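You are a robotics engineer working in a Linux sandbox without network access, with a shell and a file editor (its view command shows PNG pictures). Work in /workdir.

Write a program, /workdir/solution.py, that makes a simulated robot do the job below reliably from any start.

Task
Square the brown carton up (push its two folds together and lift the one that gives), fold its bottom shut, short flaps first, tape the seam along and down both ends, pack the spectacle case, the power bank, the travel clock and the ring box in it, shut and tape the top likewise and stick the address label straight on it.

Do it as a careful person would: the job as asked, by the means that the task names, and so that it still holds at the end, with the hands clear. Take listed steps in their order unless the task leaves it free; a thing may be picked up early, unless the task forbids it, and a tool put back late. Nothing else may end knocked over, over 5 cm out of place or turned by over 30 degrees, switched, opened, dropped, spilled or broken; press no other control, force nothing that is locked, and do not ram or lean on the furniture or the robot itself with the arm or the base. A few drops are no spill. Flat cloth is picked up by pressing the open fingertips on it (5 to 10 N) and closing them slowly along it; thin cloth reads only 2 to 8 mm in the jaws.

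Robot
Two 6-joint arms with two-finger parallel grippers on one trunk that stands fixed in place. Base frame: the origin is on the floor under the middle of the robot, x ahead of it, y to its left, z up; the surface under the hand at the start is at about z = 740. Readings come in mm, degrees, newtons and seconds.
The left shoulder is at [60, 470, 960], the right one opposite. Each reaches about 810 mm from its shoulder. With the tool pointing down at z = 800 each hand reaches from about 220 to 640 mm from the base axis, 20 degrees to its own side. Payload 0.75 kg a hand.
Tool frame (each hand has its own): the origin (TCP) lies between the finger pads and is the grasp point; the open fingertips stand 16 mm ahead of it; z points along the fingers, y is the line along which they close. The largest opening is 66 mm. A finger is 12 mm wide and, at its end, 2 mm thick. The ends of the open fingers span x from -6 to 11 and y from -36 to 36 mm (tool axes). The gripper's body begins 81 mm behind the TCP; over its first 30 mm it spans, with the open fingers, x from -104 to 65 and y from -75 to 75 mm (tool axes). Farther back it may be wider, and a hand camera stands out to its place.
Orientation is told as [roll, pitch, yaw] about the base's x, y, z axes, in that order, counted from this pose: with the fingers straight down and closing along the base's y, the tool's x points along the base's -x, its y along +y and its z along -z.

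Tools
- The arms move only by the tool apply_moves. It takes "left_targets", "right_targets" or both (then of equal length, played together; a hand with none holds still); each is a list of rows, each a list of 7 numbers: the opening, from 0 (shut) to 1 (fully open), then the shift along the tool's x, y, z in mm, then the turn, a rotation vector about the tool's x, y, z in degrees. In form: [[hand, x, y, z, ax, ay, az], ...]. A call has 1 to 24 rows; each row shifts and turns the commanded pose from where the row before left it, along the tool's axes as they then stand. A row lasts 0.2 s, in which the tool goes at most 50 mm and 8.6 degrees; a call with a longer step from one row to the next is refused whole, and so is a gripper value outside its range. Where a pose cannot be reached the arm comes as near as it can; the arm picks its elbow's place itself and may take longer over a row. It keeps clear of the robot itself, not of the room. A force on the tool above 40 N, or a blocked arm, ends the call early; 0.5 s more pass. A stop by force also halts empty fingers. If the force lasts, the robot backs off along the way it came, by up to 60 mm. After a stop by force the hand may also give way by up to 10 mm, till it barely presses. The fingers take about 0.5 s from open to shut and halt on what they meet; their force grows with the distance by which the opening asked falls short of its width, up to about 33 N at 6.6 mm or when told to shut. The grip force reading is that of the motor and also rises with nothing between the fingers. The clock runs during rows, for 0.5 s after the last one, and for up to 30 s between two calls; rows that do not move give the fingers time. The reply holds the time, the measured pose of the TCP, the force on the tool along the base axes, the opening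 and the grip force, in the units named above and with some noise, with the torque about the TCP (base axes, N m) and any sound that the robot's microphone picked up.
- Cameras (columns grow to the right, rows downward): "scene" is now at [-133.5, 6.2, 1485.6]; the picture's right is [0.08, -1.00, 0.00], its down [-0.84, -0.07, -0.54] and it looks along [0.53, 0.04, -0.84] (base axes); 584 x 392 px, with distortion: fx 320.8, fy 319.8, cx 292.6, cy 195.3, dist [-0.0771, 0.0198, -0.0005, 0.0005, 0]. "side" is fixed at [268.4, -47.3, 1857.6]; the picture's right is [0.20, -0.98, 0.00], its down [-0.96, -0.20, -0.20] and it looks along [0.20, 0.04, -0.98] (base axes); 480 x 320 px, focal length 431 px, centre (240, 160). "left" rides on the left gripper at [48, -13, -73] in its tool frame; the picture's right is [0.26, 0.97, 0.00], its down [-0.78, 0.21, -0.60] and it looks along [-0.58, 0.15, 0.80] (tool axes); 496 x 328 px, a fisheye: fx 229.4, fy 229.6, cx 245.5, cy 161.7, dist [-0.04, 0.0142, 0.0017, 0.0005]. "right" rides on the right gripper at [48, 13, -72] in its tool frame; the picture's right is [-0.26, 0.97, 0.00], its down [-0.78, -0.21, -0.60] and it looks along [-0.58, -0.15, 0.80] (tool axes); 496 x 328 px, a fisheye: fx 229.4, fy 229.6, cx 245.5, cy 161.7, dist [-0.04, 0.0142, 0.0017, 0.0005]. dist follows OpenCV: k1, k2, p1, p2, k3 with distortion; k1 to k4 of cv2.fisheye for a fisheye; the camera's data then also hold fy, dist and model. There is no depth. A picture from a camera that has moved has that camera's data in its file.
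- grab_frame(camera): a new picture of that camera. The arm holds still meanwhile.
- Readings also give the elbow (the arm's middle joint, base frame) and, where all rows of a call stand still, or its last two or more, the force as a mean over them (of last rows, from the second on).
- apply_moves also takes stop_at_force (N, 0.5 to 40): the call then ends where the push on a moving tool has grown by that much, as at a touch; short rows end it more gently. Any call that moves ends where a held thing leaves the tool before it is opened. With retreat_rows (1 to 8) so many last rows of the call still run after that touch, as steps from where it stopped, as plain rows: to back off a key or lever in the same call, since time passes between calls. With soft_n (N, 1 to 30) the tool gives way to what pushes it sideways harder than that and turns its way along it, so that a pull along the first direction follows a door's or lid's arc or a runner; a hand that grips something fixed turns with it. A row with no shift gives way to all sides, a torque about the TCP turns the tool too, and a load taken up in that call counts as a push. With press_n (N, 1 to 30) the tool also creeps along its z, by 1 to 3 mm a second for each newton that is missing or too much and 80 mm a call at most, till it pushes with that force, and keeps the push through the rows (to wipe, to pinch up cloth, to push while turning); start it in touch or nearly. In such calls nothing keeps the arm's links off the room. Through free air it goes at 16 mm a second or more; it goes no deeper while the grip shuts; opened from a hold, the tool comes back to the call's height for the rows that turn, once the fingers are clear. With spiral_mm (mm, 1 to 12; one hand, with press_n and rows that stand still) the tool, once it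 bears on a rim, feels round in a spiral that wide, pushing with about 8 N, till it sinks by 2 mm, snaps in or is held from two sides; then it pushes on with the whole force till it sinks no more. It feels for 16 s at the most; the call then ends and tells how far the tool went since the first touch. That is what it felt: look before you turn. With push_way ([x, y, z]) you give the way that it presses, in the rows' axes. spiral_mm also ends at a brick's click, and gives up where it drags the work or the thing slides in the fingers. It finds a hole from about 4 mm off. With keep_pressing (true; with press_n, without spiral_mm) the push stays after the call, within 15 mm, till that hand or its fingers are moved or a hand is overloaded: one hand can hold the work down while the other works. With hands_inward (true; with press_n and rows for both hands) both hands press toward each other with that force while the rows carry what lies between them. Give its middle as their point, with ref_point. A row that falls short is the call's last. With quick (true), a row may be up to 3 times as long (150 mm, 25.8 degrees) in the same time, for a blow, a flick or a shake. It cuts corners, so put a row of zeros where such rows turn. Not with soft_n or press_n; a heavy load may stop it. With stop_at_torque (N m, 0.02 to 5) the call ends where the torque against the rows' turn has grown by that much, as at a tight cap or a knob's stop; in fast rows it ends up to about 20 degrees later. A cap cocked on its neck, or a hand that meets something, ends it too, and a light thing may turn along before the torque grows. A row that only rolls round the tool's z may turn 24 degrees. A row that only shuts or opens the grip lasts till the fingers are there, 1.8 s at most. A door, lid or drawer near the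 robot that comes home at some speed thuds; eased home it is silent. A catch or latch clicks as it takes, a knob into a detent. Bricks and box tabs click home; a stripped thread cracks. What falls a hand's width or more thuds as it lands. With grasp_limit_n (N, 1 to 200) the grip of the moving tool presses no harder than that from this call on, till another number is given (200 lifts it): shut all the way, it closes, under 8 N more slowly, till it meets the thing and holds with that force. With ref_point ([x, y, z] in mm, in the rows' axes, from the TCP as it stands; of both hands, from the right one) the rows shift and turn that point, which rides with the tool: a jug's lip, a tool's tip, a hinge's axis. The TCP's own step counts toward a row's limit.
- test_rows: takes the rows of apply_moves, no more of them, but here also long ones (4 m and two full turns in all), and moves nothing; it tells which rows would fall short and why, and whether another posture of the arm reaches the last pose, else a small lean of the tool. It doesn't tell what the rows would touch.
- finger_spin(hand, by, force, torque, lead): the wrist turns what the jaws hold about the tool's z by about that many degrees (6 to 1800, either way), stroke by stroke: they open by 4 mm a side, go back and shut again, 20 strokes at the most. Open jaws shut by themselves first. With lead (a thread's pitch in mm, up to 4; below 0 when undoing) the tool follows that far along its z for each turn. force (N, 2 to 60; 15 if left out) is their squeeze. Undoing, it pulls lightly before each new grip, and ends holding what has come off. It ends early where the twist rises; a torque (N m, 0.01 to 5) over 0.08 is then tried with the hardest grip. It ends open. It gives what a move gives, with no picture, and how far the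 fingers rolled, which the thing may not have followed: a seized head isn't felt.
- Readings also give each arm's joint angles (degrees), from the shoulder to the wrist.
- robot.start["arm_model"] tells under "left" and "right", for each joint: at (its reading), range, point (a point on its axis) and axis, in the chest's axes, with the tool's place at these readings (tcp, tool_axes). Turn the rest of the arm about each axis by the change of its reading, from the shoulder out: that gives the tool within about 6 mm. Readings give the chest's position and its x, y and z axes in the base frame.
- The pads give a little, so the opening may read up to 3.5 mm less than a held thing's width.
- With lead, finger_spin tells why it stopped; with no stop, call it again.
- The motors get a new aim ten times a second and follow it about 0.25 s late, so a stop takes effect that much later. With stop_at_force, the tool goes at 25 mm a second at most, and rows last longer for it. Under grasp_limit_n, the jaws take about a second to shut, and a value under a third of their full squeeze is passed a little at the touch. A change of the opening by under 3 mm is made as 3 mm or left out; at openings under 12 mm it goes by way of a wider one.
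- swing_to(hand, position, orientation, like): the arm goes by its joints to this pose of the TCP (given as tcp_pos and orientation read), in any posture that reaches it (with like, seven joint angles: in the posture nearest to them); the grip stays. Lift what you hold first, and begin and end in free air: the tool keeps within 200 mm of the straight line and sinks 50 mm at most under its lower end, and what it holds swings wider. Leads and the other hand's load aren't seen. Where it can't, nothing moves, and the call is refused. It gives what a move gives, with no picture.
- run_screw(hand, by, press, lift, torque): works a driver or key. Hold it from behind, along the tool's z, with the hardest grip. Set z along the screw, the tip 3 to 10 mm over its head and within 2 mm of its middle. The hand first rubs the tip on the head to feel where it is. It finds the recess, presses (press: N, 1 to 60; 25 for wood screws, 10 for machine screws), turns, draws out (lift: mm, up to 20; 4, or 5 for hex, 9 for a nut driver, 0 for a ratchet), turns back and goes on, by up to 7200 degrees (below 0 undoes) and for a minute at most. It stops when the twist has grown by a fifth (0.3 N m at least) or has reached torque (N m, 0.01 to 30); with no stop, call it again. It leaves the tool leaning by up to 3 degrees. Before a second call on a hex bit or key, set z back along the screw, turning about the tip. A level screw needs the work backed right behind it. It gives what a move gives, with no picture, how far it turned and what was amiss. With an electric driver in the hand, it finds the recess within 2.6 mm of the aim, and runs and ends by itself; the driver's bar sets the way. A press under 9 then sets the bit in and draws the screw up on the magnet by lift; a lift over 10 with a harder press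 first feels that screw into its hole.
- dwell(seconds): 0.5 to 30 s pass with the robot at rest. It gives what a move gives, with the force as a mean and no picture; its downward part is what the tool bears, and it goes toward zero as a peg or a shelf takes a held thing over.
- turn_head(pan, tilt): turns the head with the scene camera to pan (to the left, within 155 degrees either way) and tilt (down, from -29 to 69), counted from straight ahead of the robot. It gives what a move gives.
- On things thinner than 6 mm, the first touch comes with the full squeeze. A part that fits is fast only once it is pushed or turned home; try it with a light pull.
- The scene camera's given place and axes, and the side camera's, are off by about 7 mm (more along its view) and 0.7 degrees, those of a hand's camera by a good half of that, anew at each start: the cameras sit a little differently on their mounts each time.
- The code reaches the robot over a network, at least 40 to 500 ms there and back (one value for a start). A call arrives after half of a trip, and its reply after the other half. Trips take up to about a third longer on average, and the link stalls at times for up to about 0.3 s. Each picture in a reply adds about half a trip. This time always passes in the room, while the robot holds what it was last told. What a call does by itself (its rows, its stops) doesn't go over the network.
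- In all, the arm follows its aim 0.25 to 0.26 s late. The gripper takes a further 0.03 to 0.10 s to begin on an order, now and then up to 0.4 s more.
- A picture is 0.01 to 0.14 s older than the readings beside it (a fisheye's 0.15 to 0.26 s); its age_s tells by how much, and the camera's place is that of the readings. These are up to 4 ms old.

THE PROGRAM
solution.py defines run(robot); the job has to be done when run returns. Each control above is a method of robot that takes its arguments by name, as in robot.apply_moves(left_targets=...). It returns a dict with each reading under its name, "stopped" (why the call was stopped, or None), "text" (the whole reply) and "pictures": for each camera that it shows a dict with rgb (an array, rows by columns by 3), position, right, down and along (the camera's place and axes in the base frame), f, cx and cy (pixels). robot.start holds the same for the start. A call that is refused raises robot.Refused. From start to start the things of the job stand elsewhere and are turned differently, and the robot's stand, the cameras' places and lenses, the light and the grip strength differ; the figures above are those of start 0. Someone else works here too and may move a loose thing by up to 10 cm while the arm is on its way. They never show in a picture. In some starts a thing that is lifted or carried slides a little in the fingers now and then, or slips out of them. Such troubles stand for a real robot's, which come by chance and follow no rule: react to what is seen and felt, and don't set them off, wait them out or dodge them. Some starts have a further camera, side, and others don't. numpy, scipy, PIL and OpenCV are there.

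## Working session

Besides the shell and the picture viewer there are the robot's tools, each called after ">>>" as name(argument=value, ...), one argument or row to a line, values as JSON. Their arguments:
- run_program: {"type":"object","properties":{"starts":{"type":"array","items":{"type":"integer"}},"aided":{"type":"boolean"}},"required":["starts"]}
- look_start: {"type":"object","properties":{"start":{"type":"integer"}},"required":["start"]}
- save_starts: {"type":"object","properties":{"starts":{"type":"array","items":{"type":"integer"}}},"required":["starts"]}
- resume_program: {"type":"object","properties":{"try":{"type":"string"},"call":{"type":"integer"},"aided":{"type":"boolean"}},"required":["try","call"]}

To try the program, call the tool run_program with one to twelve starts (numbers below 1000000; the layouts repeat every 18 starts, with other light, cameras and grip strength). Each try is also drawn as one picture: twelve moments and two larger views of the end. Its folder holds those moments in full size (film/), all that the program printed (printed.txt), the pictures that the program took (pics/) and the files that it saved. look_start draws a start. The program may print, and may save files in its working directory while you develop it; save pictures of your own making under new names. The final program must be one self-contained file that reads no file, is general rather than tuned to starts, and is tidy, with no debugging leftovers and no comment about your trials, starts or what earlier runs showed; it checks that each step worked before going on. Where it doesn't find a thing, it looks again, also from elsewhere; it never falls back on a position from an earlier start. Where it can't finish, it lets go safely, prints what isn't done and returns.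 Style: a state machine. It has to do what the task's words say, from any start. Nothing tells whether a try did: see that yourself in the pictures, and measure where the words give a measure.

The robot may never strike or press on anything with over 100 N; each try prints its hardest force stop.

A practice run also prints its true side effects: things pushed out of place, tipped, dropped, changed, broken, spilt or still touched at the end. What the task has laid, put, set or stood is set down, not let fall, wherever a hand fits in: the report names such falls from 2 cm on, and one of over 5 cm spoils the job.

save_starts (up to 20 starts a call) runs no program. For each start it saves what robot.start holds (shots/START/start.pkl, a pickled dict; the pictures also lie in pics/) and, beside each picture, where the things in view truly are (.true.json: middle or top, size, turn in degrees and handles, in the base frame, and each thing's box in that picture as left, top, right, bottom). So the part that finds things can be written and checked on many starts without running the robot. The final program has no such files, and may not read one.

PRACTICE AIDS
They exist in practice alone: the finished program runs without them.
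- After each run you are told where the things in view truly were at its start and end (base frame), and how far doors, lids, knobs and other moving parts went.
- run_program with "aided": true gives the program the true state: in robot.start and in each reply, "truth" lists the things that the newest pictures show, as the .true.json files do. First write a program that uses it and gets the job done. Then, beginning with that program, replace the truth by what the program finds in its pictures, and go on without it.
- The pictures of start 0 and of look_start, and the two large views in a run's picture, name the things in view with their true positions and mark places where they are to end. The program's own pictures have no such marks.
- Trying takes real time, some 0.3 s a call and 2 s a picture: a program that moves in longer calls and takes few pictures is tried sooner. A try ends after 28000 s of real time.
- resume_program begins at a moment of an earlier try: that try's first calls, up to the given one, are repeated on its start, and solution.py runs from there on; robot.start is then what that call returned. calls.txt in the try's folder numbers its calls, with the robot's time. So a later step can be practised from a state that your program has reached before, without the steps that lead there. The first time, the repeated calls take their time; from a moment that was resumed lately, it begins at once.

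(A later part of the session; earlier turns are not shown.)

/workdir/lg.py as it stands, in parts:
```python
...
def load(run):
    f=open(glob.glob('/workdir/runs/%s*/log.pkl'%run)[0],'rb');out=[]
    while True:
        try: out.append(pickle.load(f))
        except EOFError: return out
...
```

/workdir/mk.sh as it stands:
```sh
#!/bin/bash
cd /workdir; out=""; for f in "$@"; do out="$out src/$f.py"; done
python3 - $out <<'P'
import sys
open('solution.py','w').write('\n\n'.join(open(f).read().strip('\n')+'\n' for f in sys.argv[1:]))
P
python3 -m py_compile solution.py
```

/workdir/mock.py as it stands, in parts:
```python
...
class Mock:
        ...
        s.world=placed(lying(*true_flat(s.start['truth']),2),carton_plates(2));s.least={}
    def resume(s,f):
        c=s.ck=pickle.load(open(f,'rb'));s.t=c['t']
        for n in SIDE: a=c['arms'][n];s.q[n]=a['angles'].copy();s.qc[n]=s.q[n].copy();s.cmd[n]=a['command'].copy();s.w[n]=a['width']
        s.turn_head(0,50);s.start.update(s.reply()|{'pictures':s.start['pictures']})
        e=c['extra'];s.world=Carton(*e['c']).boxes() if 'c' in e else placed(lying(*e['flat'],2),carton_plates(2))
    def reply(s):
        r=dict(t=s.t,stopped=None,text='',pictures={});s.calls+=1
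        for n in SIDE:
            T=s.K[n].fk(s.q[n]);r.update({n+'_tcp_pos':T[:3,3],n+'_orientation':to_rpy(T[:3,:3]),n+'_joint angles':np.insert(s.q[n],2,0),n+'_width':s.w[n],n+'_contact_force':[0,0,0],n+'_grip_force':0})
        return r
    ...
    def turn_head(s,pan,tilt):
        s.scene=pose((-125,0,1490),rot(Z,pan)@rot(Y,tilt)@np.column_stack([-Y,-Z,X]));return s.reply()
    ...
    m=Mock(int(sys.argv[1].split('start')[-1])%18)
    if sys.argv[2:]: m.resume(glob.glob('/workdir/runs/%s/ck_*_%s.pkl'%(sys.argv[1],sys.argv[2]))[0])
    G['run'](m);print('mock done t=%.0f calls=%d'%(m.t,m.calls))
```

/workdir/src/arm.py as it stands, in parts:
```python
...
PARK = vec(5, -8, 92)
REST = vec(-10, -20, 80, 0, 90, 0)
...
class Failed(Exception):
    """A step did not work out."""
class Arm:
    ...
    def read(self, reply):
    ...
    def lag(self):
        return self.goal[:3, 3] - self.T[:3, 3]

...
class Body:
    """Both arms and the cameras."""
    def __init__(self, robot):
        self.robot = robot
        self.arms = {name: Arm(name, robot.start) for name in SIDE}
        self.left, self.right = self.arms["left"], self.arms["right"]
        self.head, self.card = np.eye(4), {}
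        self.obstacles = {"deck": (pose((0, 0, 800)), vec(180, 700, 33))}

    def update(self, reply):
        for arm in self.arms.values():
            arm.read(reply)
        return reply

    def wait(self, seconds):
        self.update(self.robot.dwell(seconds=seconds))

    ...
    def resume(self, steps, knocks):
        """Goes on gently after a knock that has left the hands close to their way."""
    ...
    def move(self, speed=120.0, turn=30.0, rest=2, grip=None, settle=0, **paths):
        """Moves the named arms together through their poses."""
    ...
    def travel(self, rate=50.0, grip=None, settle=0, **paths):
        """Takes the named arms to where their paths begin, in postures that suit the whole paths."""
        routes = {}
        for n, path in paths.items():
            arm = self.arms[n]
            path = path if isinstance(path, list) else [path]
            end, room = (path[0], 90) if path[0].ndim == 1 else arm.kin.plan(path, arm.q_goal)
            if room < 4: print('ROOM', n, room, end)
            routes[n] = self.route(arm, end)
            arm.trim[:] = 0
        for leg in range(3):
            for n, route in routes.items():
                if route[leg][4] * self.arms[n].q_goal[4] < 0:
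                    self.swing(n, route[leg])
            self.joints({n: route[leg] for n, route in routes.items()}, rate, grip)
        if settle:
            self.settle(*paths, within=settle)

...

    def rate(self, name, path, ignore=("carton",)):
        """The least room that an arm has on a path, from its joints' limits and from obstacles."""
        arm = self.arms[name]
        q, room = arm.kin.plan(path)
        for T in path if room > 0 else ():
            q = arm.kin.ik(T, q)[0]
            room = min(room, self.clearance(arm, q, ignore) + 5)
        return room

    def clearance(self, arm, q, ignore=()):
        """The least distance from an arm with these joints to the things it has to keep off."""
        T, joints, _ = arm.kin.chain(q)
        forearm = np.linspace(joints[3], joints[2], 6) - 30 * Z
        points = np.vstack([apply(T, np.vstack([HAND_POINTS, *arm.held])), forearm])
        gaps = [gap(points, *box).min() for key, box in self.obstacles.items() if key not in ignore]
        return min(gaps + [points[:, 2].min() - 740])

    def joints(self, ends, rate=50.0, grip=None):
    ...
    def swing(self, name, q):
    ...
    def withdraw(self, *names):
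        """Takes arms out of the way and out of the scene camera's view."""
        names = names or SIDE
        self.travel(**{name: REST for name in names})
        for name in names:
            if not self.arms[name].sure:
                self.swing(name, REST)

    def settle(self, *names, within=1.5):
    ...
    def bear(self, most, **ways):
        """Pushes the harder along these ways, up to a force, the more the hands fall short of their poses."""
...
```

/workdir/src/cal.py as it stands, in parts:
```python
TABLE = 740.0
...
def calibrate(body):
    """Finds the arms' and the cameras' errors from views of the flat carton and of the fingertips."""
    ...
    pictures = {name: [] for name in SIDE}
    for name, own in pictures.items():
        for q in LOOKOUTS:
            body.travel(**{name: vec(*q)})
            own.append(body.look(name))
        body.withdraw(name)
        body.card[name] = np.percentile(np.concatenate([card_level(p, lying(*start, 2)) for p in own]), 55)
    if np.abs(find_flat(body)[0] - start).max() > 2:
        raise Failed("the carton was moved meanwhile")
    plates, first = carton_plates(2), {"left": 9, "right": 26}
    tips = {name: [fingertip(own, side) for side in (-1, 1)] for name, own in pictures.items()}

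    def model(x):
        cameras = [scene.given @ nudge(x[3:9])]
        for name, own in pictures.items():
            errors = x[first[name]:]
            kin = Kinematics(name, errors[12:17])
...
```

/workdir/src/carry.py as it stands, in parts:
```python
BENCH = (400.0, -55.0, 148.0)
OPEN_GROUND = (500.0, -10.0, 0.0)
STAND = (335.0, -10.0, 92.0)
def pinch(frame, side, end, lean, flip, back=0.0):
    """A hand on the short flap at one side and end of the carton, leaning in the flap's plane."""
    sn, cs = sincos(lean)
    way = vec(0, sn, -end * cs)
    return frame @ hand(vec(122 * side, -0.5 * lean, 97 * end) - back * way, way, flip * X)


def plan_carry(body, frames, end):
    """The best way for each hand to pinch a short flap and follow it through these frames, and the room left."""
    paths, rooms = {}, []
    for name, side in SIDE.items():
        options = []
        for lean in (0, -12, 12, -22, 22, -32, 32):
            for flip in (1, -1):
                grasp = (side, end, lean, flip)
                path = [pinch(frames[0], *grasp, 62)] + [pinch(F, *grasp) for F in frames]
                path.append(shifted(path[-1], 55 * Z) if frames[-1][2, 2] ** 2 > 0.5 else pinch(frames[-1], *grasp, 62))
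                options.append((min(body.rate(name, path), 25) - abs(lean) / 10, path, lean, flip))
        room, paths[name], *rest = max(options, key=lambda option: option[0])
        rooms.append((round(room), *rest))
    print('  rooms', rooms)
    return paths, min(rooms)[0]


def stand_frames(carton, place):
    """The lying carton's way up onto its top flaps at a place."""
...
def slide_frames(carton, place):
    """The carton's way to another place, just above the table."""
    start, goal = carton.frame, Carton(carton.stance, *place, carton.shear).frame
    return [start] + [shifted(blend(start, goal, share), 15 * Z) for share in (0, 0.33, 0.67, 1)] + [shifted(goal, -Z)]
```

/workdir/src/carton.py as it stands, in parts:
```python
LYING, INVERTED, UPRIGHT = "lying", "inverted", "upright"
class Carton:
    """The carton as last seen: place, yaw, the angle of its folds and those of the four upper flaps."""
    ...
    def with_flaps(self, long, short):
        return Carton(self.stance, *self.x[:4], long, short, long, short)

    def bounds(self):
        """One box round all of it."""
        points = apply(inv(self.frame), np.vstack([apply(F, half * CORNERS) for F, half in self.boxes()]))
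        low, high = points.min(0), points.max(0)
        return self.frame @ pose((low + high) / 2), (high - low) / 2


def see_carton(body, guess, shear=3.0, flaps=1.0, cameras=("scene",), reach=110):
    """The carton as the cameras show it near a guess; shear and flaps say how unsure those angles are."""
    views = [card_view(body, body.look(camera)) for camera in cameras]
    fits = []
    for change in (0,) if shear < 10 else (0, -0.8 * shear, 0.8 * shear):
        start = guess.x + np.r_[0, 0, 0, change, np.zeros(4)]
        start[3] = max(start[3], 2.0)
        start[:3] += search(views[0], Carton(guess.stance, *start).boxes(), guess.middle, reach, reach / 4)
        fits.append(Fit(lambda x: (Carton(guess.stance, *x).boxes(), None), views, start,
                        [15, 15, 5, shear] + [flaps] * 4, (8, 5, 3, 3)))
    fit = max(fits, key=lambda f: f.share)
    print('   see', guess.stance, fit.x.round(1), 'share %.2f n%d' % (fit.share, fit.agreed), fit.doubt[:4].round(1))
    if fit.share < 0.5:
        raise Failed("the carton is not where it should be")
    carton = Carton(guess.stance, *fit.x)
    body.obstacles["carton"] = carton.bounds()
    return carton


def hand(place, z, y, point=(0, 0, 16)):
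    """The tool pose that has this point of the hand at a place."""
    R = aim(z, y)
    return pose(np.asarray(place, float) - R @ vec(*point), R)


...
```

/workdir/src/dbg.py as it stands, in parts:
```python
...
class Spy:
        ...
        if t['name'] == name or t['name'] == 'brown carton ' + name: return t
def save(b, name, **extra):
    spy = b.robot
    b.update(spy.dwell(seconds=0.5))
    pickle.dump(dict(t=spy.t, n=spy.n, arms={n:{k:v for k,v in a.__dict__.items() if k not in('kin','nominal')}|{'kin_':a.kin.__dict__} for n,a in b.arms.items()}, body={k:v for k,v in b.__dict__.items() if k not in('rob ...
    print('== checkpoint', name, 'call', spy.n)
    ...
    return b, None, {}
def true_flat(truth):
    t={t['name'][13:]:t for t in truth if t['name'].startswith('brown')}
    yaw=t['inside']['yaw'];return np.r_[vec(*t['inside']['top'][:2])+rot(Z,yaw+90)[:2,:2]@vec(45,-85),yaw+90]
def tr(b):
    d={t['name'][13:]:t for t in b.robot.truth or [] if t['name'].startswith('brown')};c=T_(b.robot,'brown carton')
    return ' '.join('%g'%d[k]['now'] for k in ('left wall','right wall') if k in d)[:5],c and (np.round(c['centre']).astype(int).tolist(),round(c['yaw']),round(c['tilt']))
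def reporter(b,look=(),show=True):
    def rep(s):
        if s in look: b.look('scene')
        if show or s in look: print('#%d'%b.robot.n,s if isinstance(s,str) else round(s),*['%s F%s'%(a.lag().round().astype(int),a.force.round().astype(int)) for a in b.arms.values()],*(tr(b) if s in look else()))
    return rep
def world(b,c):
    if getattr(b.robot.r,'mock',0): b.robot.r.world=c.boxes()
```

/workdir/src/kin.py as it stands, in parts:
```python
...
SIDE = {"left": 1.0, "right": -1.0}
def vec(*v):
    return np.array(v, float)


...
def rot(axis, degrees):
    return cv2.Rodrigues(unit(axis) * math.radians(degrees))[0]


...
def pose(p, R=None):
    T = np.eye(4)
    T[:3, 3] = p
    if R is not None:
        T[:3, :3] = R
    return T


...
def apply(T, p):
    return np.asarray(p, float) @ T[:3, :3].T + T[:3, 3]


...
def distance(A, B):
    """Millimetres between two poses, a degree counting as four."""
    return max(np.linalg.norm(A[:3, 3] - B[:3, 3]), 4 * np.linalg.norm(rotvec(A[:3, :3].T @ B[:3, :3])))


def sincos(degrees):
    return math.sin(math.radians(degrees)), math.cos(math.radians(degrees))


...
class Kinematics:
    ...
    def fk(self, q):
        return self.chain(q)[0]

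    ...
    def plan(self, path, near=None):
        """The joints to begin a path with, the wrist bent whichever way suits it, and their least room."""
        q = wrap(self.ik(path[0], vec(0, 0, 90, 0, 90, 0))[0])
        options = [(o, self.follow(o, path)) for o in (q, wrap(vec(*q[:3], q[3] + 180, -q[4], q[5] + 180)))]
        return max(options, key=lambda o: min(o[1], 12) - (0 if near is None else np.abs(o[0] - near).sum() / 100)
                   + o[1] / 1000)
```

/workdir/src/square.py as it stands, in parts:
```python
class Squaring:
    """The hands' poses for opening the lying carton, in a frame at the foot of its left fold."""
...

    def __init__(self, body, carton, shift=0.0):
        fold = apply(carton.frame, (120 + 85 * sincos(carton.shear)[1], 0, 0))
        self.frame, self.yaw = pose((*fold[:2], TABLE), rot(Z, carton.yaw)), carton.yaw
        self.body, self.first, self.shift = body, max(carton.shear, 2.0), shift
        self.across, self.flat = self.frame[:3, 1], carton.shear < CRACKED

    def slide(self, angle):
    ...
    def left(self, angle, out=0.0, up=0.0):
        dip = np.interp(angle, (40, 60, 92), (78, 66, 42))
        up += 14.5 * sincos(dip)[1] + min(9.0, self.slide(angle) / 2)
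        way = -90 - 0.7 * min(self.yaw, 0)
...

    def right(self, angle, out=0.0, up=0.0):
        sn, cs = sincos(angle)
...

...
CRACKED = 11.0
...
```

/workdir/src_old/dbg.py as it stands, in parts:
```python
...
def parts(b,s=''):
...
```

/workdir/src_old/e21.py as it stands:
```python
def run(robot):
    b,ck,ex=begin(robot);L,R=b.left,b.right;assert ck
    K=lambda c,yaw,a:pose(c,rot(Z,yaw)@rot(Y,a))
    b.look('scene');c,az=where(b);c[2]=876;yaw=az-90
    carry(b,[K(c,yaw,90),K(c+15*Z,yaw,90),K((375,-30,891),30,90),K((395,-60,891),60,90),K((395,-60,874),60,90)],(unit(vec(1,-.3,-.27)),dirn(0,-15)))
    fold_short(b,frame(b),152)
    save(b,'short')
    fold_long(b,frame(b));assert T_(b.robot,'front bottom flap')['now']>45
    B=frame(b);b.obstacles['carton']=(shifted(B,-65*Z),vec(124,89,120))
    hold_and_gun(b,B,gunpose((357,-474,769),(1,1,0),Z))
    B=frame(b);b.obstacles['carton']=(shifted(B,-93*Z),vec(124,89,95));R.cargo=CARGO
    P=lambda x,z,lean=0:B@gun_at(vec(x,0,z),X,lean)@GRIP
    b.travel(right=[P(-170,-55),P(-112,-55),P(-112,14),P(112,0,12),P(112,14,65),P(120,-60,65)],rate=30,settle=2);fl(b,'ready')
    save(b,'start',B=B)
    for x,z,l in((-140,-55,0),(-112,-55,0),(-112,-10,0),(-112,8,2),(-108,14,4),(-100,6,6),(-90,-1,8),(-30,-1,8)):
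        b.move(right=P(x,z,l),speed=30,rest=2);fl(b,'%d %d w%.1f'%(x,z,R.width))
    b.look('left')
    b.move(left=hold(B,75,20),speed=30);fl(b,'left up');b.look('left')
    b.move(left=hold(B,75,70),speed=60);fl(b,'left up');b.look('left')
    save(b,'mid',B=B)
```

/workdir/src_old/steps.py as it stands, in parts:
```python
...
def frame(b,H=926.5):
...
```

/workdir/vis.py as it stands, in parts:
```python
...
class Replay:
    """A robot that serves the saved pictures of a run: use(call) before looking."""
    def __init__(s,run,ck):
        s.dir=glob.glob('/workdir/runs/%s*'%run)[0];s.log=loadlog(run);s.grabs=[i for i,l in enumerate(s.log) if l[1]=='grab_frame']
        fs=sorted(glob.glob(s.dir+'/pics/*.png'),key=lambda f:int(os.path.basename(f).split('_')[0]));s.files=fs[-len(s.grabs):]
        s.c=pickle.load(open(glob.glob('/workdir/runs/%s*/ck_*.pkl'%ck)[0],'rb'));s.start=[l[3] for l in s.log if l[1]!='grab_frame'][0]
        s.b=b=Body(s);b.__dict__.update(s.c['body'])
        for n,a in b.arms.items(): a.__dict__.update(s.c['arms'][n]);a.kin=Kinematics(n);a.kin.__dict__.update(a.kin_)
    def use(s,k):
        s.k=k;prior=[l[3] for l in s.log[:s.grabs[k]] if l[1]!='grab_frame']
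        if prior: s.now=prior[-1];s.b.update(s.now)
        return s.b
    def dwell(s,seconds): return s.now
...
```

```bash
cd /workdir && python3 - <<'P'
s=open('src/carry.py').read()
s=s.replace("vec(122 * side, -0.5 * lean, 97 * end)","vec(122 * side, np.clip(-0.5 * lean, -16, 16), 97 * end)").replace("(0, -12, 12, -22, 22, -32, 32)","(0, -12, 12, -22, 22, -32, 32, -40)")
s+='''

def carry(body, paths):
    """Pinches both short flaps, takes the carton along and lets it go."""
    for arm in body.arms.values():
        arm.carry()
    body.move(speed=60, settle=2, **{name: path[1] for name, path in paths.items()})
    body.move(grip=0, rest=5, **{name: path[1] for name, path in paths.items()})
    try:
        if min(body.left.width, body.right.width) < 0.5:
            raise Failed("a hand missed its flap")
        body.move(speed=60, turn=20, **{name: path[2:-2] for name, path in paths.items()})
        body.move(speed=25, settle=2.5, **{name: path[-2] for name, path in paths.items()})
        print('  held', body.left.width, body.right.width)
    finally:
        body.move(grip=0.6, rest=4, **{name: arm.goal for name, arm in body.arms.items()})
    body.move(speed=60, **{name: path[-1] for name, path in paths.items()})
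'''
open('src/carry.py','w').write(s)
P
cat > src/fold.py <<'P'
class ShortFold:
    """Both shut hands fold the short flaps in, so far that they stay level."""

    STAGES, HOLD = ((2, 0), (50, 3), (100, 6), (146, 9)), 15

    def __init__(self, body, carton):
        self.body, self.rim = body, carton.rim

    def at(self, name, angle, out=0.0, up=0.0):
        side, (sn, cs) = SIDE[name], sincos(angle)
        way = vec(-side * np.interp(angle, (120, 165), (0.25, -0.05)), -0.58, -1)
        return self.rim @ hand((side * (122 - 50 * sn + 4 * cs + out), -45, 50 * cs + 4 * sn - 3 + up), way, X)

    def push(self, name, angle):
        sn, cs = sincos(angle)
        return self.rim[:3, :3] @ vec(-SIDE[name] * cs, 0, -sn)

    def arc(self, first, last):
        return {name: [self.at(name, angle) for angle in np.linspace(first, last, 8)] for name in SIDE}

    def hover(self):
        for arm in self.body.arms.values():
            arm.carry()
        arc = self.arc(0, self.STAGES[-1][0])
        self.body.travel(grip=0, **{name: [self.at(name, -10, 18, 55)] + arc[name] for name in SIDE})

    def fold(self, rep):
        """Folds the flaps, holds them for a while and tells how far the hands fell short."""
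        body, done = self.body, -10
        body.move(settle=2, speed=60, **{name: self.at(name, -10, 18) for name in SIDE})
        for angle, force in self.STAGES:
            for name, arm in body.arms.items():
                arm.push = force * self.push(name, (done + angle) / 2)
            body.move(speed=45, rest=1, **self.arc(done, angle)); rep(angle)
            done = angle
        ways = {name: self.push(name, done) for name in SIDE}
        for name, arm in body.arms.items():
            arm.push = force * ways[name]
        body.move(rest=3, **self.arc(done, done))
        body.bear(force + 8, **ways)
        body.wait(self.HOLD); rep('held')
        short = max(body.arms[name].lag() @ way for name, way in ways.items())
        body.left.push = body.right.push = np.zeros(3)
        body.move(speed=55, rest=0, **self.arc(done, 35))
        body.move(speed=80, **{name: self.at(name, 10, 18, 55) for name in SIDE})
        return short


class LongFold(ShortFold):
    """Both shut hands press the long flaps down on the short ones until they stay half shut."""

    STAGES, HOLD = ((2, 0), (25, 5), (50, 7), (70, 8), (90, 10)), 10

    def at(self, name, angle, out=0.0, up=0.0):
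        side, (sn, cs) = -SIDE[name], sincos(angle)
        way = vec(-0.7, 0.7, -1) if name == "left" else vec(0, -0.84, -1)
        return self.rim @ hand((20, side * (87 - 65 * sn + 4 * cs + out), 65 * cs + 4 * sn + up), way, np.cross(Z, way))

    def push(self, name, angle):
        sn, cs = sincos(angle)
        return self.rim[:3, :3] @ vec(0, SIDE[name] * cs, -sn)
P
cat > src/job.py <<'P'
class Job:
    """The state machine: each state is a method that does one step, checks it and names the next state."""

    def __init__(self, robot):
        self.body = Body(robot)
        self.carton = None

    def find(self, expected=None, **doubts):
        """Takes the hands away and looks for the carton."""
        self.carton = expected or self.carton
        self.body.obstacles["carton"] = self.carton.bounds()
        world(self.body, self.carton)
        self.body.withdraw()
        self.carton = see_carton(self.body, self.carton, **doubts)
        return self.carton

    def confirm(self):
        """Makes sure that the carton has stayed where it was while the hands came to it."""
        seen = see_carton(self.body, self.carton)
        if distance(seen.frame, self.carton.frame) > 14:
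            self.carton = seen
            raise Failed("the carton was moved")

    def start(self):
        body = self.body
        body.robot.turn_head(pan=0, tilt=50)
        body.obstacles["table"] = pose((500, 0, 770)), vec(500, 700, 60)
        body.joints({name: REST for name in SIDE})
        for name in SIDE:
            body.swing(name, REST)
        self.carton = Carton(LYING, *calibrate(body), 2)
        del body.obstacles["table"]
        self.find()
        return "square"

    def square(self):
        carton = self.carton
        if carton.shear > 78:
            return "stand"
        way = Squaring(self.body, carton, np.clip(apply(carton.frame, 120 * X)[1] - 40, 0, 130))
        way.hover()
        self.confirm()
        self.find((crack if way.flat else bend)(self.body, way, REP(self)), shear=12)
        return "square"

    def move_carton(self, frames, end, result, least=-99):
        paths, room = plan_carry(self.body, frames, end)
        if room < least:
            return False
        self.body.travel(grip=1, **paths)
        self.confirm()
        carry(self.body, paths)
        self.find(result, shear=5)
        return True

    def stand(self):
        carton = self.carton
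        there = np.linalg.norm(carton.x[:3] - OPEN_GROUND) < 25
        if self.move_carton(stand_frames(carton, STAND), -1, Carton(INVERTED, *STAND, 90), -99 if there else 12):
            return "bench"
        self.move_carton(slide_frames(carton, OPEN_GROUND), -1, Carton(LYING, *OPEN_GROUND, carton.shear))
        return "stand"

    def bench(self):
        carton = self.carton
        if np.abs((carton.x[:3] - BENCH) / (20, 20, 7)).max() < 1:
            return "fold_short"
        self.move_carton(slide_frames(carton, BENCH), 1, Carton(carton.stance, *BENCH, carton.shear))
        return "bench"

    def fold_short(self):
        way = ShortFold(self.body, self.carton)
        way.hover()
        self.confirm()
        print('short', way.fold(REP(self, 'held')))
        self.find(self.carton.with_flaps(0, 87), shear=3, flaps=3)
        return "fold_long"

    def fold_long(self):
        way = LongFold(self.body, self.carton)
        way.hover()
        self.confirm()
        print('long', way.fold(REP(self, 'held')))
        self.find(self.carton.with_flaps(53, 88), shear=3, flaps=8)
        return "tape"
P
python3 - <<'P'
s=open('/workdir/src/dbg.py').read()
a=s.index('def save(b');e=s.index('def true_flat')
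s=s[:a]+'''def freeze(o):
    if isinstance(o,dict): return {k:freeze(v) for k,v in o.items()}
    if isinstance(o,(list,tuple)): return type(o)(freeze(v) for v in o)
    if type(o).__name__ in globals() and hasattr(o,'__dict__') and not isinstance(o,np.ndarray): return {'__c':type(o).__name__,**{k:freeze(v) for k,v in o.__dict__.items() if k not in('robot','body','left','right')}}
    return o
def thaw(o,into=None):
    if isinstance(o,dict):
        d={k:thaw(v) for k,v in o.items() if k!='__c'}
        if '__c' not in o: return d
        x=into or object.__new__(globals()[o['__c']]);x.__dict__.update(d);return x
    return type(o)(thaw(v) for v in o) if isinstance(o,(list,tuple)) else o
def restore(j,c):
    b=j.body;fresh=dict(b.obstacles);thaw(c['job'],j);thaw(c['body'],b);b.left,b.right=b.arms['left'],b.arms['right'];b.obstacles.update(fresh)
def save(j,name):
    b=j.body;spy=b.robot;b.update(spy.dwell(seconds=0.5))
    pickle.dump(dict(t=spy.t,n=spy.n,job=freeze(j),body=freeze(b),name=name,tcp=spy.last['right_tcp_pos']+spy.last['left_tcp_pos']),open('k_%s_%d.pkl'%(name,spy.n),'wb'))
    print('==',name,'call',spy.n,'t%d'%spy.t,*tr(b))
def begin(robot):
    spy=Spy(robot);j=Job(spy);spy.b=j.body
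    if spy.t==0: return j,'start'
    best=None
    for f in [robot.file] if hasattr(robot,'file') else sorted(glob.glob('/workdir/runs/*/k_*.pkl'),reverse=True):
        try: c=pickle.load(open(f,'rb'))
        except Exception: continue
        d=abs(c['t']-spy.t)+np.linalg.norm(np.subtract(c['tcp'],list(robot.start['right_tcp_pos'])+list(robot.start['left_tcp_pos'])))
        if best is None or d<best[0]-.05: best=(d,f,c)
    d,f,c=best;assert d<14,'NO CHECKPOINT';restore(j,c);spy.n=c['n'];j.body.update(robot.start);world(j.body,j.carton)
    print('resumed',f[14:],round(d,1));return j,c['name']
def steps(j,state,until,most=14):
    for _ in range(most):
        if state in until.split() or not hasattr(j,state): break
        state=getattr(j,state)();save(j,state)
    return state
def REP(j,*look): return reporter(j.body,look,0)
'''+s[e:]
open('/workdir/src/dbg.py','w').write(s)
s=open('/workdir/mock.py').read()
a=s.index('    def resume(s,f)');e=s.index('    def reply(s)')
s=s[:a]+'''    def resume(s,f):
        c=s.ck=pickle.load(open(f,'rb'));s.t=c['t'];s.file=f;c['arms']=c['body']['arms']
        for n in SIDE: a=c['arms'][n];s.q[n]=a['angles'].copy();s.qc[n]=s.q[n].copy();s.cmd[n]=a['command'].copy();s.w[n]=a['width']
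        s.turn_head(0,50);s.start.update(s.reply()|{'pictures':s.start['pictures']})
'''+s[e:]
s=s.replace("'/workdir/runs/%s/ck_*_%s.pkl'","'/workdir/runs/%s*/k_*_%s.pkl'").replace("n+'_tcp_pos':T[:3,3],","n+'_tcp_pos':T[:3,3].tolist(),")
open('/workdir/mock.py','w').write(s)
s=open('/workdir/vis.py').read()
a=s.index("        s.c=pickle.load");e=s.index('    def use(s,k)')
s=s[:a]+'''        s.c=pickle.load(open(sorted(glob.glob('/workdir/runs/%s*/k_*.pkl'%(ck or run)))[0],'rb'));s.start=[l[3] for l in s.log if l[1]!='grab_frame'][0]
        s.j=Job(s);restore(s.j,s.c);s.b=s.j.body
'''+s[e:]
s=s.replace("def __init__(s,run,ck):","def __init__(s,run,ck=None):")
open('/workdir/vis.py','w').write(s)
s=open('/workdir/src/arm.py').read()
s=s.replace('''self.obstacles = {"deck": (pose((0, 0, 800)), vec(180, 700, 33))}''','''self.obstacles = {"deck": (pose((0, 0, 733)), vec(180, 700, 100)),
                          "leaflet": (pose((815, 0, 840)), vec(100, 200, 200)),
                          "goods": (pose((500, 420, 675)), vec(250, 250, 100)),
                          "tools": (pose((550, -500, 715)), vec(250, 230, 100))}''')
open('/workdir/src/arm.py','w').write(s)
P
echo "see arm cal carton square carry fold job" > parts.txt
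cat > b.sh <<'P'
#!/bin/bash
cd /workdir; ./mk.sh kin cam $(cat parts.txt) dbg $1
P
chmod +x b.sh
cat > src/e29.py <<'P'
def run(robot):
    j,s=begin(robot);steps(j,s,'tape')
P
./b.sh e29 && time python3 mock.py 12
```

```text
cal 1.09 0.15
   see lying [364.1 -24.8  10.9   2.2   0.1   0.   -0.    0. ] share 1.00 n110 [0.4 0.4 0.1 0.4]
== square call 52 t99 2 ([353, 62, 742], -79, 0)
   see lying [364.1 -24.9  10.9   2.2   0.1   0.1  -0.    0. ] share 1.00 n88 [0.4 0.5 0.2 0.4]
   see lying [360.8 -22.3  10.9  19.2  -0.    0.    0.1   0. ] share 0.98 n107 [0.4 0.4 0.2 0.5]
== square call 76 t144 2 ([353, 62, 742], -79, 0)
   see lying [360.8 -22.3  10.9  19.2  -0.    0.1   0.2   0. ] share 0.98 n86 [0.4 0.5 0.2 0.5]
   see lying [355.7 -10.2  10.9  83.    0.   -0.1  -0.2  -0.1] share 0.99 n117 [0.4 0.3 0.2 0.2]
== square call 104 t210 2 ([353, 62, 742], -79, 0)
== stand call 105 t210 2 ([353, 62, 742], -79, 0)
  rooms [(-1, -32, 1), (-2, 0, 1)]
  rooms [(20, -40, 1), (20, -40, 1)]
TIGHT left [367, 119, 0]
TIGHT right [367, 16, -1]
   see lying [355.7 -10.3  10.9  83.1   0.   -0.2  -0.2  -0.2] share 0.99 n69 [0.7 0.6 0.3 0.4]
  held 2.5 2.5
   see lying [498.7 -12.3  -0.1  83.2   0.    0.    0.5   0.1] share 0.97 n111 [0.5 0.5 0.2 0.4]
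== stand call 120 t246 2 ([353, 62, 742], -79, 0)
  rooms [(21, -12, 1), (17, -12, 1)]
TIGHT left [367, -3, -4]
TIGHT right [367, -3, -5]
   see lying [499.  -12.2  -0.1  83.1   0.    0.    0.7   0.1] share 1.00 n84 [0.8 1.4 0.2 1. ]
  held 2.5 2.5
   see inverted [332.7 -11.8  91.8  89.9  -0.2  -0.2   0.   -0.1] share 1.00 n134 [0.4 0.5 0.3 0.4]
== bench call 134 t279 2 ([353, 62, 742], -79, 0)
  rooms [(18, 12, 1), (23, -22, 1)]
   see inverted [332.6 -11.5  92.   89.8  -0.2  -0.    0.   -0. ] share 1.00 n106 [0.4 0.6 0.4 0.5]
  held 2.5 2.5
   see inverted [397.5 -56.9 147.9  89.8   0.1   0.    0.1  -0.3] share 1.00 n141 [0.5 0.3 0.2 0.3]
== bench call 146 t305 2 ([353, 62, 742], -79, 0)
== fold_short call 147 t305 2 ([353, 62, 742], -79, 0)
   see inverted [397.4 -57.  148.   89.8   0.1   0.1   0.2  -0.4] share 0.99 n82 [0.5 0.3 0.2 0.4]
#158 held [10  1  7] F[0 0 0] [-12  16   8] F[0 0 0] 2 ([353, 62, 742], -79, 0)
short -10.78487698812513
   see inverted [395.5 -59.  147.8  89.6  -0.3  88.9   0.3  86.8] share 0.99 n161 [0.4 0.3 0.2 0.3]
== fold_long call 164 t350 2 ([353, 62, 742], -79, 0)
   see inverted [395.5 -59.  147.8  89.6  -0.3  89.    0.3  86.7] share 0.97 n149 [0.4 0.3 0.2 0.3]
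#175 held [ 2 -2 10] F[0 0 0] [3 2 9] F[0 0 0] 2 ([353, 62, 742], -79, 0)
long -8.683710668529216
   see inverted [393.3 -60.9 147.7  89.5  52.7  88.   53.1  87.4] share 1.00 n147 [0.4 0.3 0.2 0.4]
== tape call 180 t384 2 ([353, 62, 742], -79, 0)
mock done t=384 calls=180
real	0m31.808s
user	0m32.040s
sys	0m3.940s
```

```bash
cd /workdir && python3 - <<'P'
s=open('src/square.py').read()
s=s.replace('''    def __init__(self, body, carton, shift=0.0):
        fold = apply(carton.frame, (120 + 85 * sincos(carton.shear)[1], 0, 0))
        self.frame, self.yaw = pose((*fold[:2], TABLE), rot(Z, carton.yaw)), carton.yaw
        self.body, self.first, self.shift = body, max(carton.shear, 2.0), shift
        self.across, self.flat = self.frame[:3, 1], carton.shear < CRACKED
''','''    def __init__(self, body, carton, found):
        fold, home = (apply(c.frame, (120 + 85 * sincos(c.shear)[1], 0, 0)) for c in (carton, found))
        self.frame, self.yaw = pose((*fold[:2], TABLE), rot(Z, carton.yaw)), carton.yaw
        self.body, self.first = body, max(carton.shear, 2.0)
        self.across, self.flat = self.frame[:3, 1], carton.shear < CRACKED
        self.shift = 0.0 if self.flat else max(1.0, 130 + (fold - home) @ self.across)
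''')
open('src/square.py','w').write(s)
s=open('src/job.py').read()
s=s.replace("Squaring(self.body, carton, np.clip(apply(carton.frame, 120 * X)[1] - 40, 0, 130))","Squaring(self.body, carton, self.found)").replace('''        self.find()
        return "square"''','''        self.found = self.find()
        return "square"''').replace("self.carton = None","self.carton = self.found = None")
open('src/job.py','w').write(s)
s=open('src/carton.py').read()
s=s.replace("print('   see', guess.stance, fit.x.round(1), 'share %.2f n%d' % (fit.share, fit.agreed), fit.doubt[:4].round(1))","print('  see', *fit.x[:4 + 4 * (flaps > 1)].round().astype(int), '%.2f/%d' % (fit.share, fit.agreed))")
open('src/carton.py','w').write(s)
P
./b.sh e29 && time python3 mock.py 2 | grep -v see
```

```text
cal 1.08 0.12
== square call 52 t100 2 None
== square call 76 t146 2 None
== square call 104 t213 2 None
== stand call 105 t213 2 None
  rooms [(11, -22, 1), (-3, -32, 1)]
  rooms [(23, -22, 1), (20, -40, 1)]
TIGHT left [275, 240, -46]
  held 2.5 2.5
TIGHT left [-48, 240, 275]
== stand call 124 t262 2 None
  rooms [(21, -12, 1), (18, -12, 1)]
TIGHT left [367, -1, -2]
TIGHT right [367, -2, -3]
  held 2.5 2.5
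== bench call 138 t295 2 None
  rooms [(18, 12, 1), (23, -22, 1)]
  held 2.5 2.5
== bench call 150 t321 2 None
== fold_short call 151 t321 2 None
#162 held [10  1  7] F[0 0 0] [-12  16   8] F[0 0 0] 2 None
short -10.73192080555947
== fold_long call 168 t366 2 None
#179 held [ 2 -2 10] F[0 0 0] [3 2 9] F[0 0 0] 2 None
long -8.83271321146799
== tape call 184 t400 2 None
mock done t=400 calls=184
real	0m28.495s
user	0m28.531s
sys	0m4.086s
```

```bash
cd /workdir && python3 - <<'P'
s=open('src/kin.py').read()
old=s[s.index("        return max(options, key=lambda o: min(o[1], 12)"):]
s=s.replace(old,'''        near = q if near is None else near
        return max(options, key=lambda o: min(o[1], 12) + o[1] / 1000 - np.abs(o[0] - near).sum() / 100
                   - 3 * (o[0][4] * near[4] < 0))
''')
open('src/kin.py','w').write(s)
s=open('src/arm.py').read()
old=s[s.index("        routes = {}\n"):s.index("    def rate(self")]
new='''        ends = {}
        for n, path in paths.items():
            arm, path = self.arms[n], path if isinstance(path, list) else [path]
            ends[n], room = (path[0], 90) if path[0].ndim == 1 else arm.kin.plan(path, arm.q_goal)
            if room < 4: print('ROOM', n, room, ends[n])
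            arm.trim[:] = 0
        flips = [n for n, q in ends.items() if q[4] * self.arms[n].q_goal[4] < 0]
        self.steer({n: np.r_[PARK, self.arms[n].q_goal[3:]] for n in flips}, rate, grip)
        for n in flips:
            self.swing(n, np.r_[PARK, ends[n][3:]])
        self.steer(ends, rate, grip)
        if settle:
            self.settle(*paths, within=settle)

    def steer(self, ends, rate, grip):
        routes = [self.route(self.arms[n], q) for n, q in ends.items()]
        for leg in zip(*routes):
            self.joints(dict(zip(ends, leg)), rate, grip)

    def route(self, arm, end):
        """The shortest of some joint paths by two waypoints that keeps off the obstacles."""
        start, checked = arm.q_goal, {}
        tips = [(arm.kin.fk(q), self.clearance(arm, q)) for q in (start, end)]

        def waypoints(q):
            lifted = [arm.kin.lifted(q, up, back) for up in (50, 110, 200) for back in (0, 90)]
            return [q] + lifted + [np.r_[PARK, q[3:]]]

        def spare(a, b):
            key = a.tobytes() + b.tobytes()
            if key not in checked:
                stages = np.linspace(a, b, 2 + int(np.abs((a - b) * vec(3, 3, 2, 1, 1, 1)).max() / 8))
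                checked[key] = min(self.clearance(arm, q) + 6 - min(
                    38, *(free + 0.25 * distance(T, arm.kin.fk(q)) for T, free in tips)) for q in stages)
            return checked[key]

        ways = [(a, b, end) for a in waypoints(start) for b in waypoints(end)]
        ways.sort(key=lambda w: sum(np.abs((a - b) * vec(2, 2, 1.6, 1, 1, 1)).max() + 10 * (a != b).any()
                                    for a, b in zip((start,) + w, w)))
        for way in ways:
            if all(spare(a, b) >= 0 for a, b in ((start, way[0]), way[1:], way[:2])):
                return way
        way = max(ways, key=lambda w: min(spare(a, b) for a, b in zip((start,) + w, w)))
        print('TIGHT', arm.name, [round(spare(a, b)) for a, b in zip((start,) + way, way)])
        return way

'''
s=s.replace(old,new)
open('src/arm.py','w').write(s)
P
./b.sh e29 && time python3 mock.py 2 | grep -v 'see\|==\|held'
```

```text
cal 1.08 0.12
  rooms [(11, -22, 1), (-3, -32, 1)]
  rooms [(23, -22, 1), (20, -40, 1)]
  rooms [(21, -12, 1), (18, -12, 1)]
TIGHT left [367, -1, -2]
TIGHT right [367, -2, -3]
  rooms [(18, 12, 1), (23, -22, 1)]
short -10.731920805558778
long -8.832713211466398
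mock done t=389 calls=180
real	0m25.483s
user	0m26.812s
sys	0m3.119s
```

>>> run_program(
  starts=[2,12,0],
)

```text
start 2: the program crashed; ended at 155 s after 68 calls; force stops 1, the hardest at 40 N; side effects: none; picture: runs/069_start2/film.png
truly, at the start (base frame, mm): spectacle case middle [355.0, 240.0, 757.0], turned 14.0 degrees; brown carton inside top [424.0, 34.0, 828.0], turned -119.0 degrees; power bank middle [434.0, 351.0, 751.0], turned 99.0 degrees; travel clock middle [560.0, 360.0, 753.0], turned -4.0 degrees; ring box middle [549.0, 258.0, 757.0], turned -47.0 degrees; address label middle [664.0, -377.0, 815.0], turned -115.0 degrees; brown carton back bottom flap middle [298.0, -90.0, 752.0], turned to 0.0 degrees (shut 90.0, open 0.0); brown carton back wall middle [380.0, -136.0, 752.0], turned to 178.0 degrees (shut 90.0, open 0.0); brown carton front bottom flap middle [381.0, 58.0, 742.0], turned to 0.0 degrees (shut 90.0, open 0.0); brown carton left bottom flap middle [402.0, 87.0, 749.0], turned to 0.0 degrees (shut 90.0, open 0.0); brown carton left wall middle [480.0, 43.0, 749.0], turned to 2.0 degrees (shut 90.0, open 0.0); brown carton back top flap middle [462.0, -181.0, 752.0], turned to 0.0 degrees (shut 90.0, open 0.0); brown carton front top flap middle [545.0, -33.0, 742.0], turned to 0.0 degrees (shut 90.0, open 0.0); brown carton left top flap middle [559.0, -1.0, 749.0], turned to 0.0 degrees (shut 90.0, open 0.0)
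truly, at the end (base frame, mm): spectacle case middle [355.0, 240.0, 757.0], turned 14.0 degrees; brown carton inside top [464.0, 96.0, 864.0], turned -119.0 degrees; power bank middle [434.0, 351.0, 751.0], turned 99.0 degrees; travel clock middle [560.0, 360.0, 753.0], turned -4.0 degrees; ring box middle [549.0, 258.0, 757.0], turned -47.0 degrees; address label middle [664.0, -377.0, 815.0], turned -115.0 degrees; brown carton right wall middle [396.0, -120.0, 849.0], turned to 2.0 degrees (shut 90.0, open 0.0); brown carton left wall middle [506.0, 81.0, 776.0], turned to 2.0 degrees (shut 90.0, open 0.0); brown carton back wall middle [413.0, -88.0, 845.0], turned to 178.0 degrees (shut 90.0, open 0.0); brown carton right bottom flap middle [317.0, -76.0, 850.0], turned to -0.0 degrees (shut 90.0, open 0.0); brown carton left bottom flap middle [427.0, 125.0, 777.0], turned to 0.0 degrees (shut 90.0, open 0.0); brown carton left top flap middle [584.0, 38.0, 775.0], turned to 0.0 degrees (shut 90.0, open 0.0); brown carton back top flap middle [495.0, -134.0, 844.0], turned to 0.0 degrees (shut 90.0, open 0.0); brown carton back bottom flap middle [331.0, -43.0, 846.0], turned to 0.0 degrees (shut 90.0, open 0.0); brown carton front bottom flap middle [406.0, 96.0, 782.0], turned to 0.0 degrees (shut 90.0, open 0.0); brown carton front top flap middle [571.0, 5.0, 780.0], turned to 0.0 degrees (shut 90.0, open 0.0)
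truly, parts that move: brown carton back bottom flap turns from 90 (shut) to 0 (open) degrees: 0 at the start, 0 to 0 on the way, 0 at the end; brown carton back wall turns from 90 (shut) to 0 (open) degrees: 178 at the start, 178 to 178 on the way, 178 at the end; brown carton front bottom flap turns from 90 (shut) to 0 (open) degrees: 0 at the start, 0 to 0 on the way, 0 at the end; brown carton left bottom flap turns from 90 (shut) to 0 (open) degrees: 0 at the start, 0 to 0 on the way, 0 at the end; brown carton left wall turns from 90 (shut) to 0 (open) degrees: 2 at the start, 2 to 2 on the way, 2 at the end; brown carton back top flap turns from 90 (shut) to 0 (open) degrees: 0 at the start, 0 to 0 on the way, 0 at the end; brown carton front top flap turns from 90 (shut) to 0 (open) degrees: 0 at the start, 0 to 0 on the way, 0 at the end; brown carton left top flap turns from 90 (shut) to 0 (open) degrees: 0 at the start, 0 to 0 on the way, 0 at the end
cal 1.02 0.27
  see 421 -61 -29 1 0.98/95
== square call 53 t124  None
  see 421 -61 -29 1 0.96/80
stopped: stopped in row 7 (right hand): the force on the tool passed its limit at 40 N (the readings are from after the
Traceback (most recent call last):
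  File "solution.py", line 1299, in run
    j,s=begin(robot);steps(j,s,'tape')
                     ~~~~~^^^^^^^^^^^^
  File "solution.py", line 1280, in steps
    state=getattr(j,state)();save(j,state)
  File "solution.py", line 1185, in square
    self.find((crack if way.flat else bend)(self.body, way, REP(self)), shear=12)
              ~~~~~~~~~~~~~~~~~~~~~~~~~~~~~^^^^^^^^^^^^^^^^^^^^^^^^^^^
  File "solution.py", line 985, in crack
    way.squeeze(angle, force); rep(angle)
    ~~~~~~~~~~~^^^^^^^^^^^^^^
  File "solution.py", line 975, in squeeze
    self.body.move(left=self.left(angle), right=self.right(angle), speed=40, rest=rest)
    ~~~~~~~~~~~~~~^^^^^^^^^^^^^^^^^^^^^^^^^^^^^^^^^^^^^^^^^^^^^^^^^^^^^^^^^^^^^^^^^^^^^
  File "solution.py", line 619, in move
    done = self.play(steps, **options)
  File "solution.py", line 583, in play
    return self.resume(rest, knocks)
           ~~~~~~~~~~~^^^^^^^^^^^^^^
  File "solution.py", line 593, in resume
    raise Failed("an arm was stopped")
<run_path>.Failed: an arm was stopped

start 12: the program ran to its end; ended at 506 s after 192 calls; force stops 0; side effects: none; picture: runs/069_start12/film.png
truly, at the start (base frame, mm): brown carton middle [353.0, 62.0, 742.0], turned -79.0 degrees; spectacle case middle [350.0, 266.0, 757.0], turned -17.0 degrees; brown carton inside top [309.0, 54.0, 828.0], turned -79.0 degrees; power bank middle [438.0, 388.0, 751.0], turned -66.0 degrees; travel clock middle [487.0, 261.0, 753.0], turned 83.0 degrees; ring box middle [609.0, 309.0, 757.0], turned 79.0 degrees; address label middle [725.0, -362.0, 815.0], turned -100.0 degrees; brown carton back bottom flap middle [293.0, -122.0, 752.0], turned to 0.0 degrees (shut 90.0, open 0.0); brown carton front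 bottom flap middle [261.0, 45.0, 742.0], turned to 0.0 degrees (shut 90.0, open 0.0); brown carton back wall middle [385.0, -105.0, 752.0], turned to 178.0 degrees (shut 90.0, open 0.0); brown carton left bottom flap middle [258.0, 80.0, 749.0], turned to 0.0 degrees (shut 90.0, open 0.0); brown carton left wall middle [347.0, 97.0, 749.0], turned to 2.0 degrees (shut 90.0, open 0.0); brown carton back top flap middle [477.0, -87.0, 752.0], turned to 0.0 degrees (shut 90.0, open 0.0); brown carton front top flap middle [445.0, 80.0, 742.0], turned to 0.0 degrees (shut 90.0, open 0.0); brown carton left top flap middle [435.0, 113.0, 749.0], turned to 0.0 degrees (shut 90.0, open 0.0); red tape gun middle [503.0, -365.0, 769.0], turned 50.0 degrees
truly, at the end (base frame, mm): brown carton middle [345.0, -130.0, 876.0], turned -32.0 degrees; spectacle case middle [350.0, 266.0, 757.0], turned -17.0 degrees; brown carton inside top [392.0, -57.0, 921.0], turned -32.0 degrees; power bank middle [438.0, 388.0, 751.0], turned -66.0 degrees; travel clock middle [487.0, 261.0, 753.0], turned 83.0 degrees; ring box middle [609.0, 309.0, 757.0], turned 79.0 degrees; address label middle [725.0, -362.0, 815.0], turned -100.0 degrees
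truly, parts that move: brown carton back bottom flap turns from 90 (shut) to 0 (open) degrees: 0 at the start, 0 to 90.4 on the way, 53.5 at the end; brown carton front bottom flap turns from 90 (shut) to 0 (open) degrees: 0 at the start, 0 to 90.4 on the way, 53.5 at the end; brown carton back wall turns from 90 (shut) to 0 (open) degrees: 178 at the start, 45 to 178 on the way, 90.1 at the end; brown carton left bottom flap turns from 90 (shut) to 0 (open) degrees: 0 at the start, -0.5 to 147.3 on the way, 89.8 at the end; brown carton left wall turns from 90 (shut) to 0 (open) degrees: 2 at the start, 2 to 135 on the way, 89.9 at the end; brown carton back top flap turns from 90 (shut) to 0 (open) degrees: 0 at the start, 0 to 2.1 on the way, 0.5 at the end; brown carton front top flap turns from 90 (shut) to 0 (open) degrees: 0 at the start, 0 to 2.4 on the way, 1.8 at the end; brown carton left top flap turns from 90 (shut) to 0 (open) degrees: 0 at the start, 0 to 0 on the way, 0 at the end
cal 1.03 0.23
  see 375 -20 11 2 0.86/96
== square call 53 t130  None
  see 378 -22 10 1 0.87/78
  see 372 -7 11 23 0.87/95
== square call 77 t188  None
  see 372 -7 10 23 0.85/79
  see 383 -56 10 96 0.72/89
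== square call 106 t269  None
== stand call 107 t271  None
  rooms [(-1, -32, 1), (3, -22, 1)]
  rooms [(20, -40, 1), (21, -40, 1)]
  see 384 -58 10 97 0.80/57
  held 2.3 2.6
  see 504 -11 0 91 0.73/80
== stand call 123 t318  None
  rooms [(21, -12, 1), (18, -12, 1)]
TIGHT left [366, 0, 0]
TIGHT right [367, -1, -1]
  see 504 -7 0 88 0.69/56
  held 2.3 2.6
  see 337 -10 93 93 0.82/107
== bench call 138 t362  None
  rooms [(18, 12, 1), (23, -22, 1)]
  see 337 -8 92 90 0.75/79
  held 2.3 2.6
  see 399 -56 149 91 0.80/114
== bench call 152 t398  None
== fold_short call 153 t400  None
  see 398 -57 149 91 0.74/66
#165 held [ 1  0 -3] F[ 5 -1  3] [-2  0 -3] F[-5  5  3]  None
short 1.0411524604479994
  see 399 -56 149 90 0 89 -4 87 0.72/119
== fold_long call 171 t455  None
  see 399 -56 148 89 0.75/113
#187 held [-2 -2 -5] F[ 1  3 15] [-1  2 -5] F[ 0 -3 16]  None
long 5.302619994180759
  see 397 -56 148 90 54 88 53 88 0.82/116
== tape call 192 t506  None

start 0: the program crashed; ended at 153 s after 71 calls; force stops 1, the hardest at 40 N; side effects: parcel back is still touched; parcel right is still touched; picture: runs/069_start0/film.png
truly, at the start (base frame, mm): brown carton middle [476.0, 19.0, 742.0], turned -95.0 degrees; spectacle case middle [312.0, 275.0, 757.0], turned -97.0 degrees; brown carton inside top [432.0, 23.0, 828.0], turned -95.0 degrees; power bank middle [462.0, 357.0, 751.0], turned 173.0 degrees; travel clock middle [353.0, 469.0, 753.0], turned 147.0 degrees; ring box middle [418.0, 224.0, 757.0], turned -161.0 degrees; address label middle [642.0, -410.0, 815.0], turned -60.0 degrees; brown carton front bottom flap middle [383.0, 27.0, 742.0], turned to 0.0 degrees (shut 90.0, open 0.0); brown carton back bottom flap middle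 [369.0, -142.0, 752.0], turned to 0.0 degrees (shut 90.0, open 0.0); brown carton left bottom flap middle [389.0, 62.0, 749.0], turned to 0.0 degrees (shut 90.0, open 0.0); brown carton back wall middle [462.0, -150.0, 752.0], turned to 178.0 degrees (shut 90.0, open 0.0); brown carton left wall middle [479.0, 54.0, 749.0], turned to 2.0 degrees (shut 90.0, open 0.0); brown carton front top flap middle [570.0, 12.0, 742.0], turned to 0.0 degrees (shut 90.0, open 0.0); brown carton left top flap middle [569.0, 47.0, 749.0], turned to 0.0 degrees (shut 90.0, open 0.0); brown carton back top flap middle [556.0, -157.0, 752.0], turned to 0.0 degrees (shut 90.0, open 0.0); red tape gun middle [421.0, -398.0, 769.0], turned 49.0 degrees
truly, at the end (base frame, mm): brown carton middle [479.0, 2.0, 797.0], turned -94.0 degrees; spectacle case middle [312.0, 275.0, 757.0], turned -97.0 degrees; brown carton inside top [437.0, 45.0, 874.0], turned -94.0 degrees; power bank middle [462.0, 357.0, 751.0], turned 173.0 degrees; travel clock middle [353.0, 469.0, 753.0], turned 147.0 degrees; ring box middle [418.0, 224.0, 757.0], turned -161.0 degrees; address label middle [642.0, -410.0, 815.0], turned -60.0 degrees; brown carton back wall middle [467.0, -144.0, 885.0], turned to 178.0 degrees (shut 90.0, open 0.0); brown carton right bottom flap middle [375.0, -171.0, 894.0], turned to -0.0 degrees (shut 90.0, open 0.0); brown carton back bottom flap middle [374.0, -137.0, 884.0], turned to 0.0 degrees (shut 90.0, open 0.0); brown carton back top flap middle [561.0, -150.0, 886.0], turned to 0.0 degrees (shut 90.0, open 0.0); brown carton left wall middle [481.0, 36.0, 787.0], turned to 2.0 degrees (shut 90.0, open 0.0); brown carton left bottom flap middle [392.0, 43.0, 786.0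], turned to 0.0 degrees (shut 90.0, open 0.0); brown carton left top flap middle [571.0, 30.0, 788.0], turned to 0.0 degrees (shut 90.0, open 0.0); brown carton front bottom flap middle [385.0, 9.0, 797.0], turned to 0.0 degrees (shut 90.0, open 0.0); brown carton front top flap middle [572.0, -5.0, 798.0], turned to 0.1 degrees (shut 90.0, open 0.0)
truly, parts that move: brown carton front bottom flap turns from 90 (shut) to 0 (open) degrees: 0 at the start, 0 to 0 on the way, 0 at the end; brown carton back bottom flap turns from 90 (shut) to 0 (open) degrees: 0 at the start, 0 to 0 on the way, 0 at the end; brown carton left bottom flap turns from 90 (shut) to 0 (open) degrees: 0 at the start, 0 to 0 on the way, 0 at the end; brown carton back wall turns from 90 (shut) to 0 (open) degrees: 178 at the start, 178 to 178 on the way, 178 at the end; brown carton left wall turns from 90 (shut) to 0 (open) degrees: 2 at the start, 2 to 2 on the way, 2 at the end; brown carton front top flap turns from 90 (shut) to 0 (open) degrees: 0 at the start, 0 to 0.1 on the way, 0.1 at the end; brown carton left top flap turns from 90 (shut) to 0 (open) degrees: 0 at the start, 0 to 0 on the way, 0 at the end; brown carton back top flap turns from 90 (shut) to 0 (open) degrees: 0 at the start, 0 to 0 on the way, 0 at the end
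cal 0.99 0.25
  see 475 -70 -5 2 0.96/108
== square call 53 t113  None
  see 475 -70 -5 2 0.96/101
stopped: stopped in row 5 (right hand): the force on the tool passed its limit at 40 N (the readings are from after the
Traceback (most recent call last):
  File "solution.py", line 1299, in run
    j,s=begin(robot);steps(j,s,'tape')
                     ~~~~~^^^^^^^^^^^^
  File "solution.py", line 1280, in steps
    state=getattr(j,state)();save(j,state)
  File "solution.py", line 1185, in square
    self.find((crack if way.flat else bend)(self.body, way, REP(self)), shear=12)
              ~~~~~~~~~~~~~~~~~~~~~~~~~~~~~^^^^^^^^^^^^^^^^^^^^^^^^^^^
  File "solution.py", line 988, in crack
    way.squeeze(angle, force, 0)
    ~~~~~~~~~~~^^^^^^^^^^^^^^^^^
  File "solution.py", line 975, in squeeze
    self.body.move(left=self.left(angle), right=self.right(angle), speed=40, rest=rest)
    ~~~~~~~~~~~~~~^^^^^^^^^^^^^^^^^^^^^^^^^^^^^^^^^^^^^^^^^^^^^^^^^^^^^^^^^^^^^^^^^^^^^
  File "solution.py", line 619, in move
    done = self.play(steps, **options)
  File "solution.py", line 583, in play
    return self.resume(rest, knocks)
           ~~~~~~~~~~~^^^^^^^^^^^^^^
  File "solution.py", line 593, in resume
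    raise Failed("an arm was stopped")
<run_path>.Failed: an arm was stopped
```

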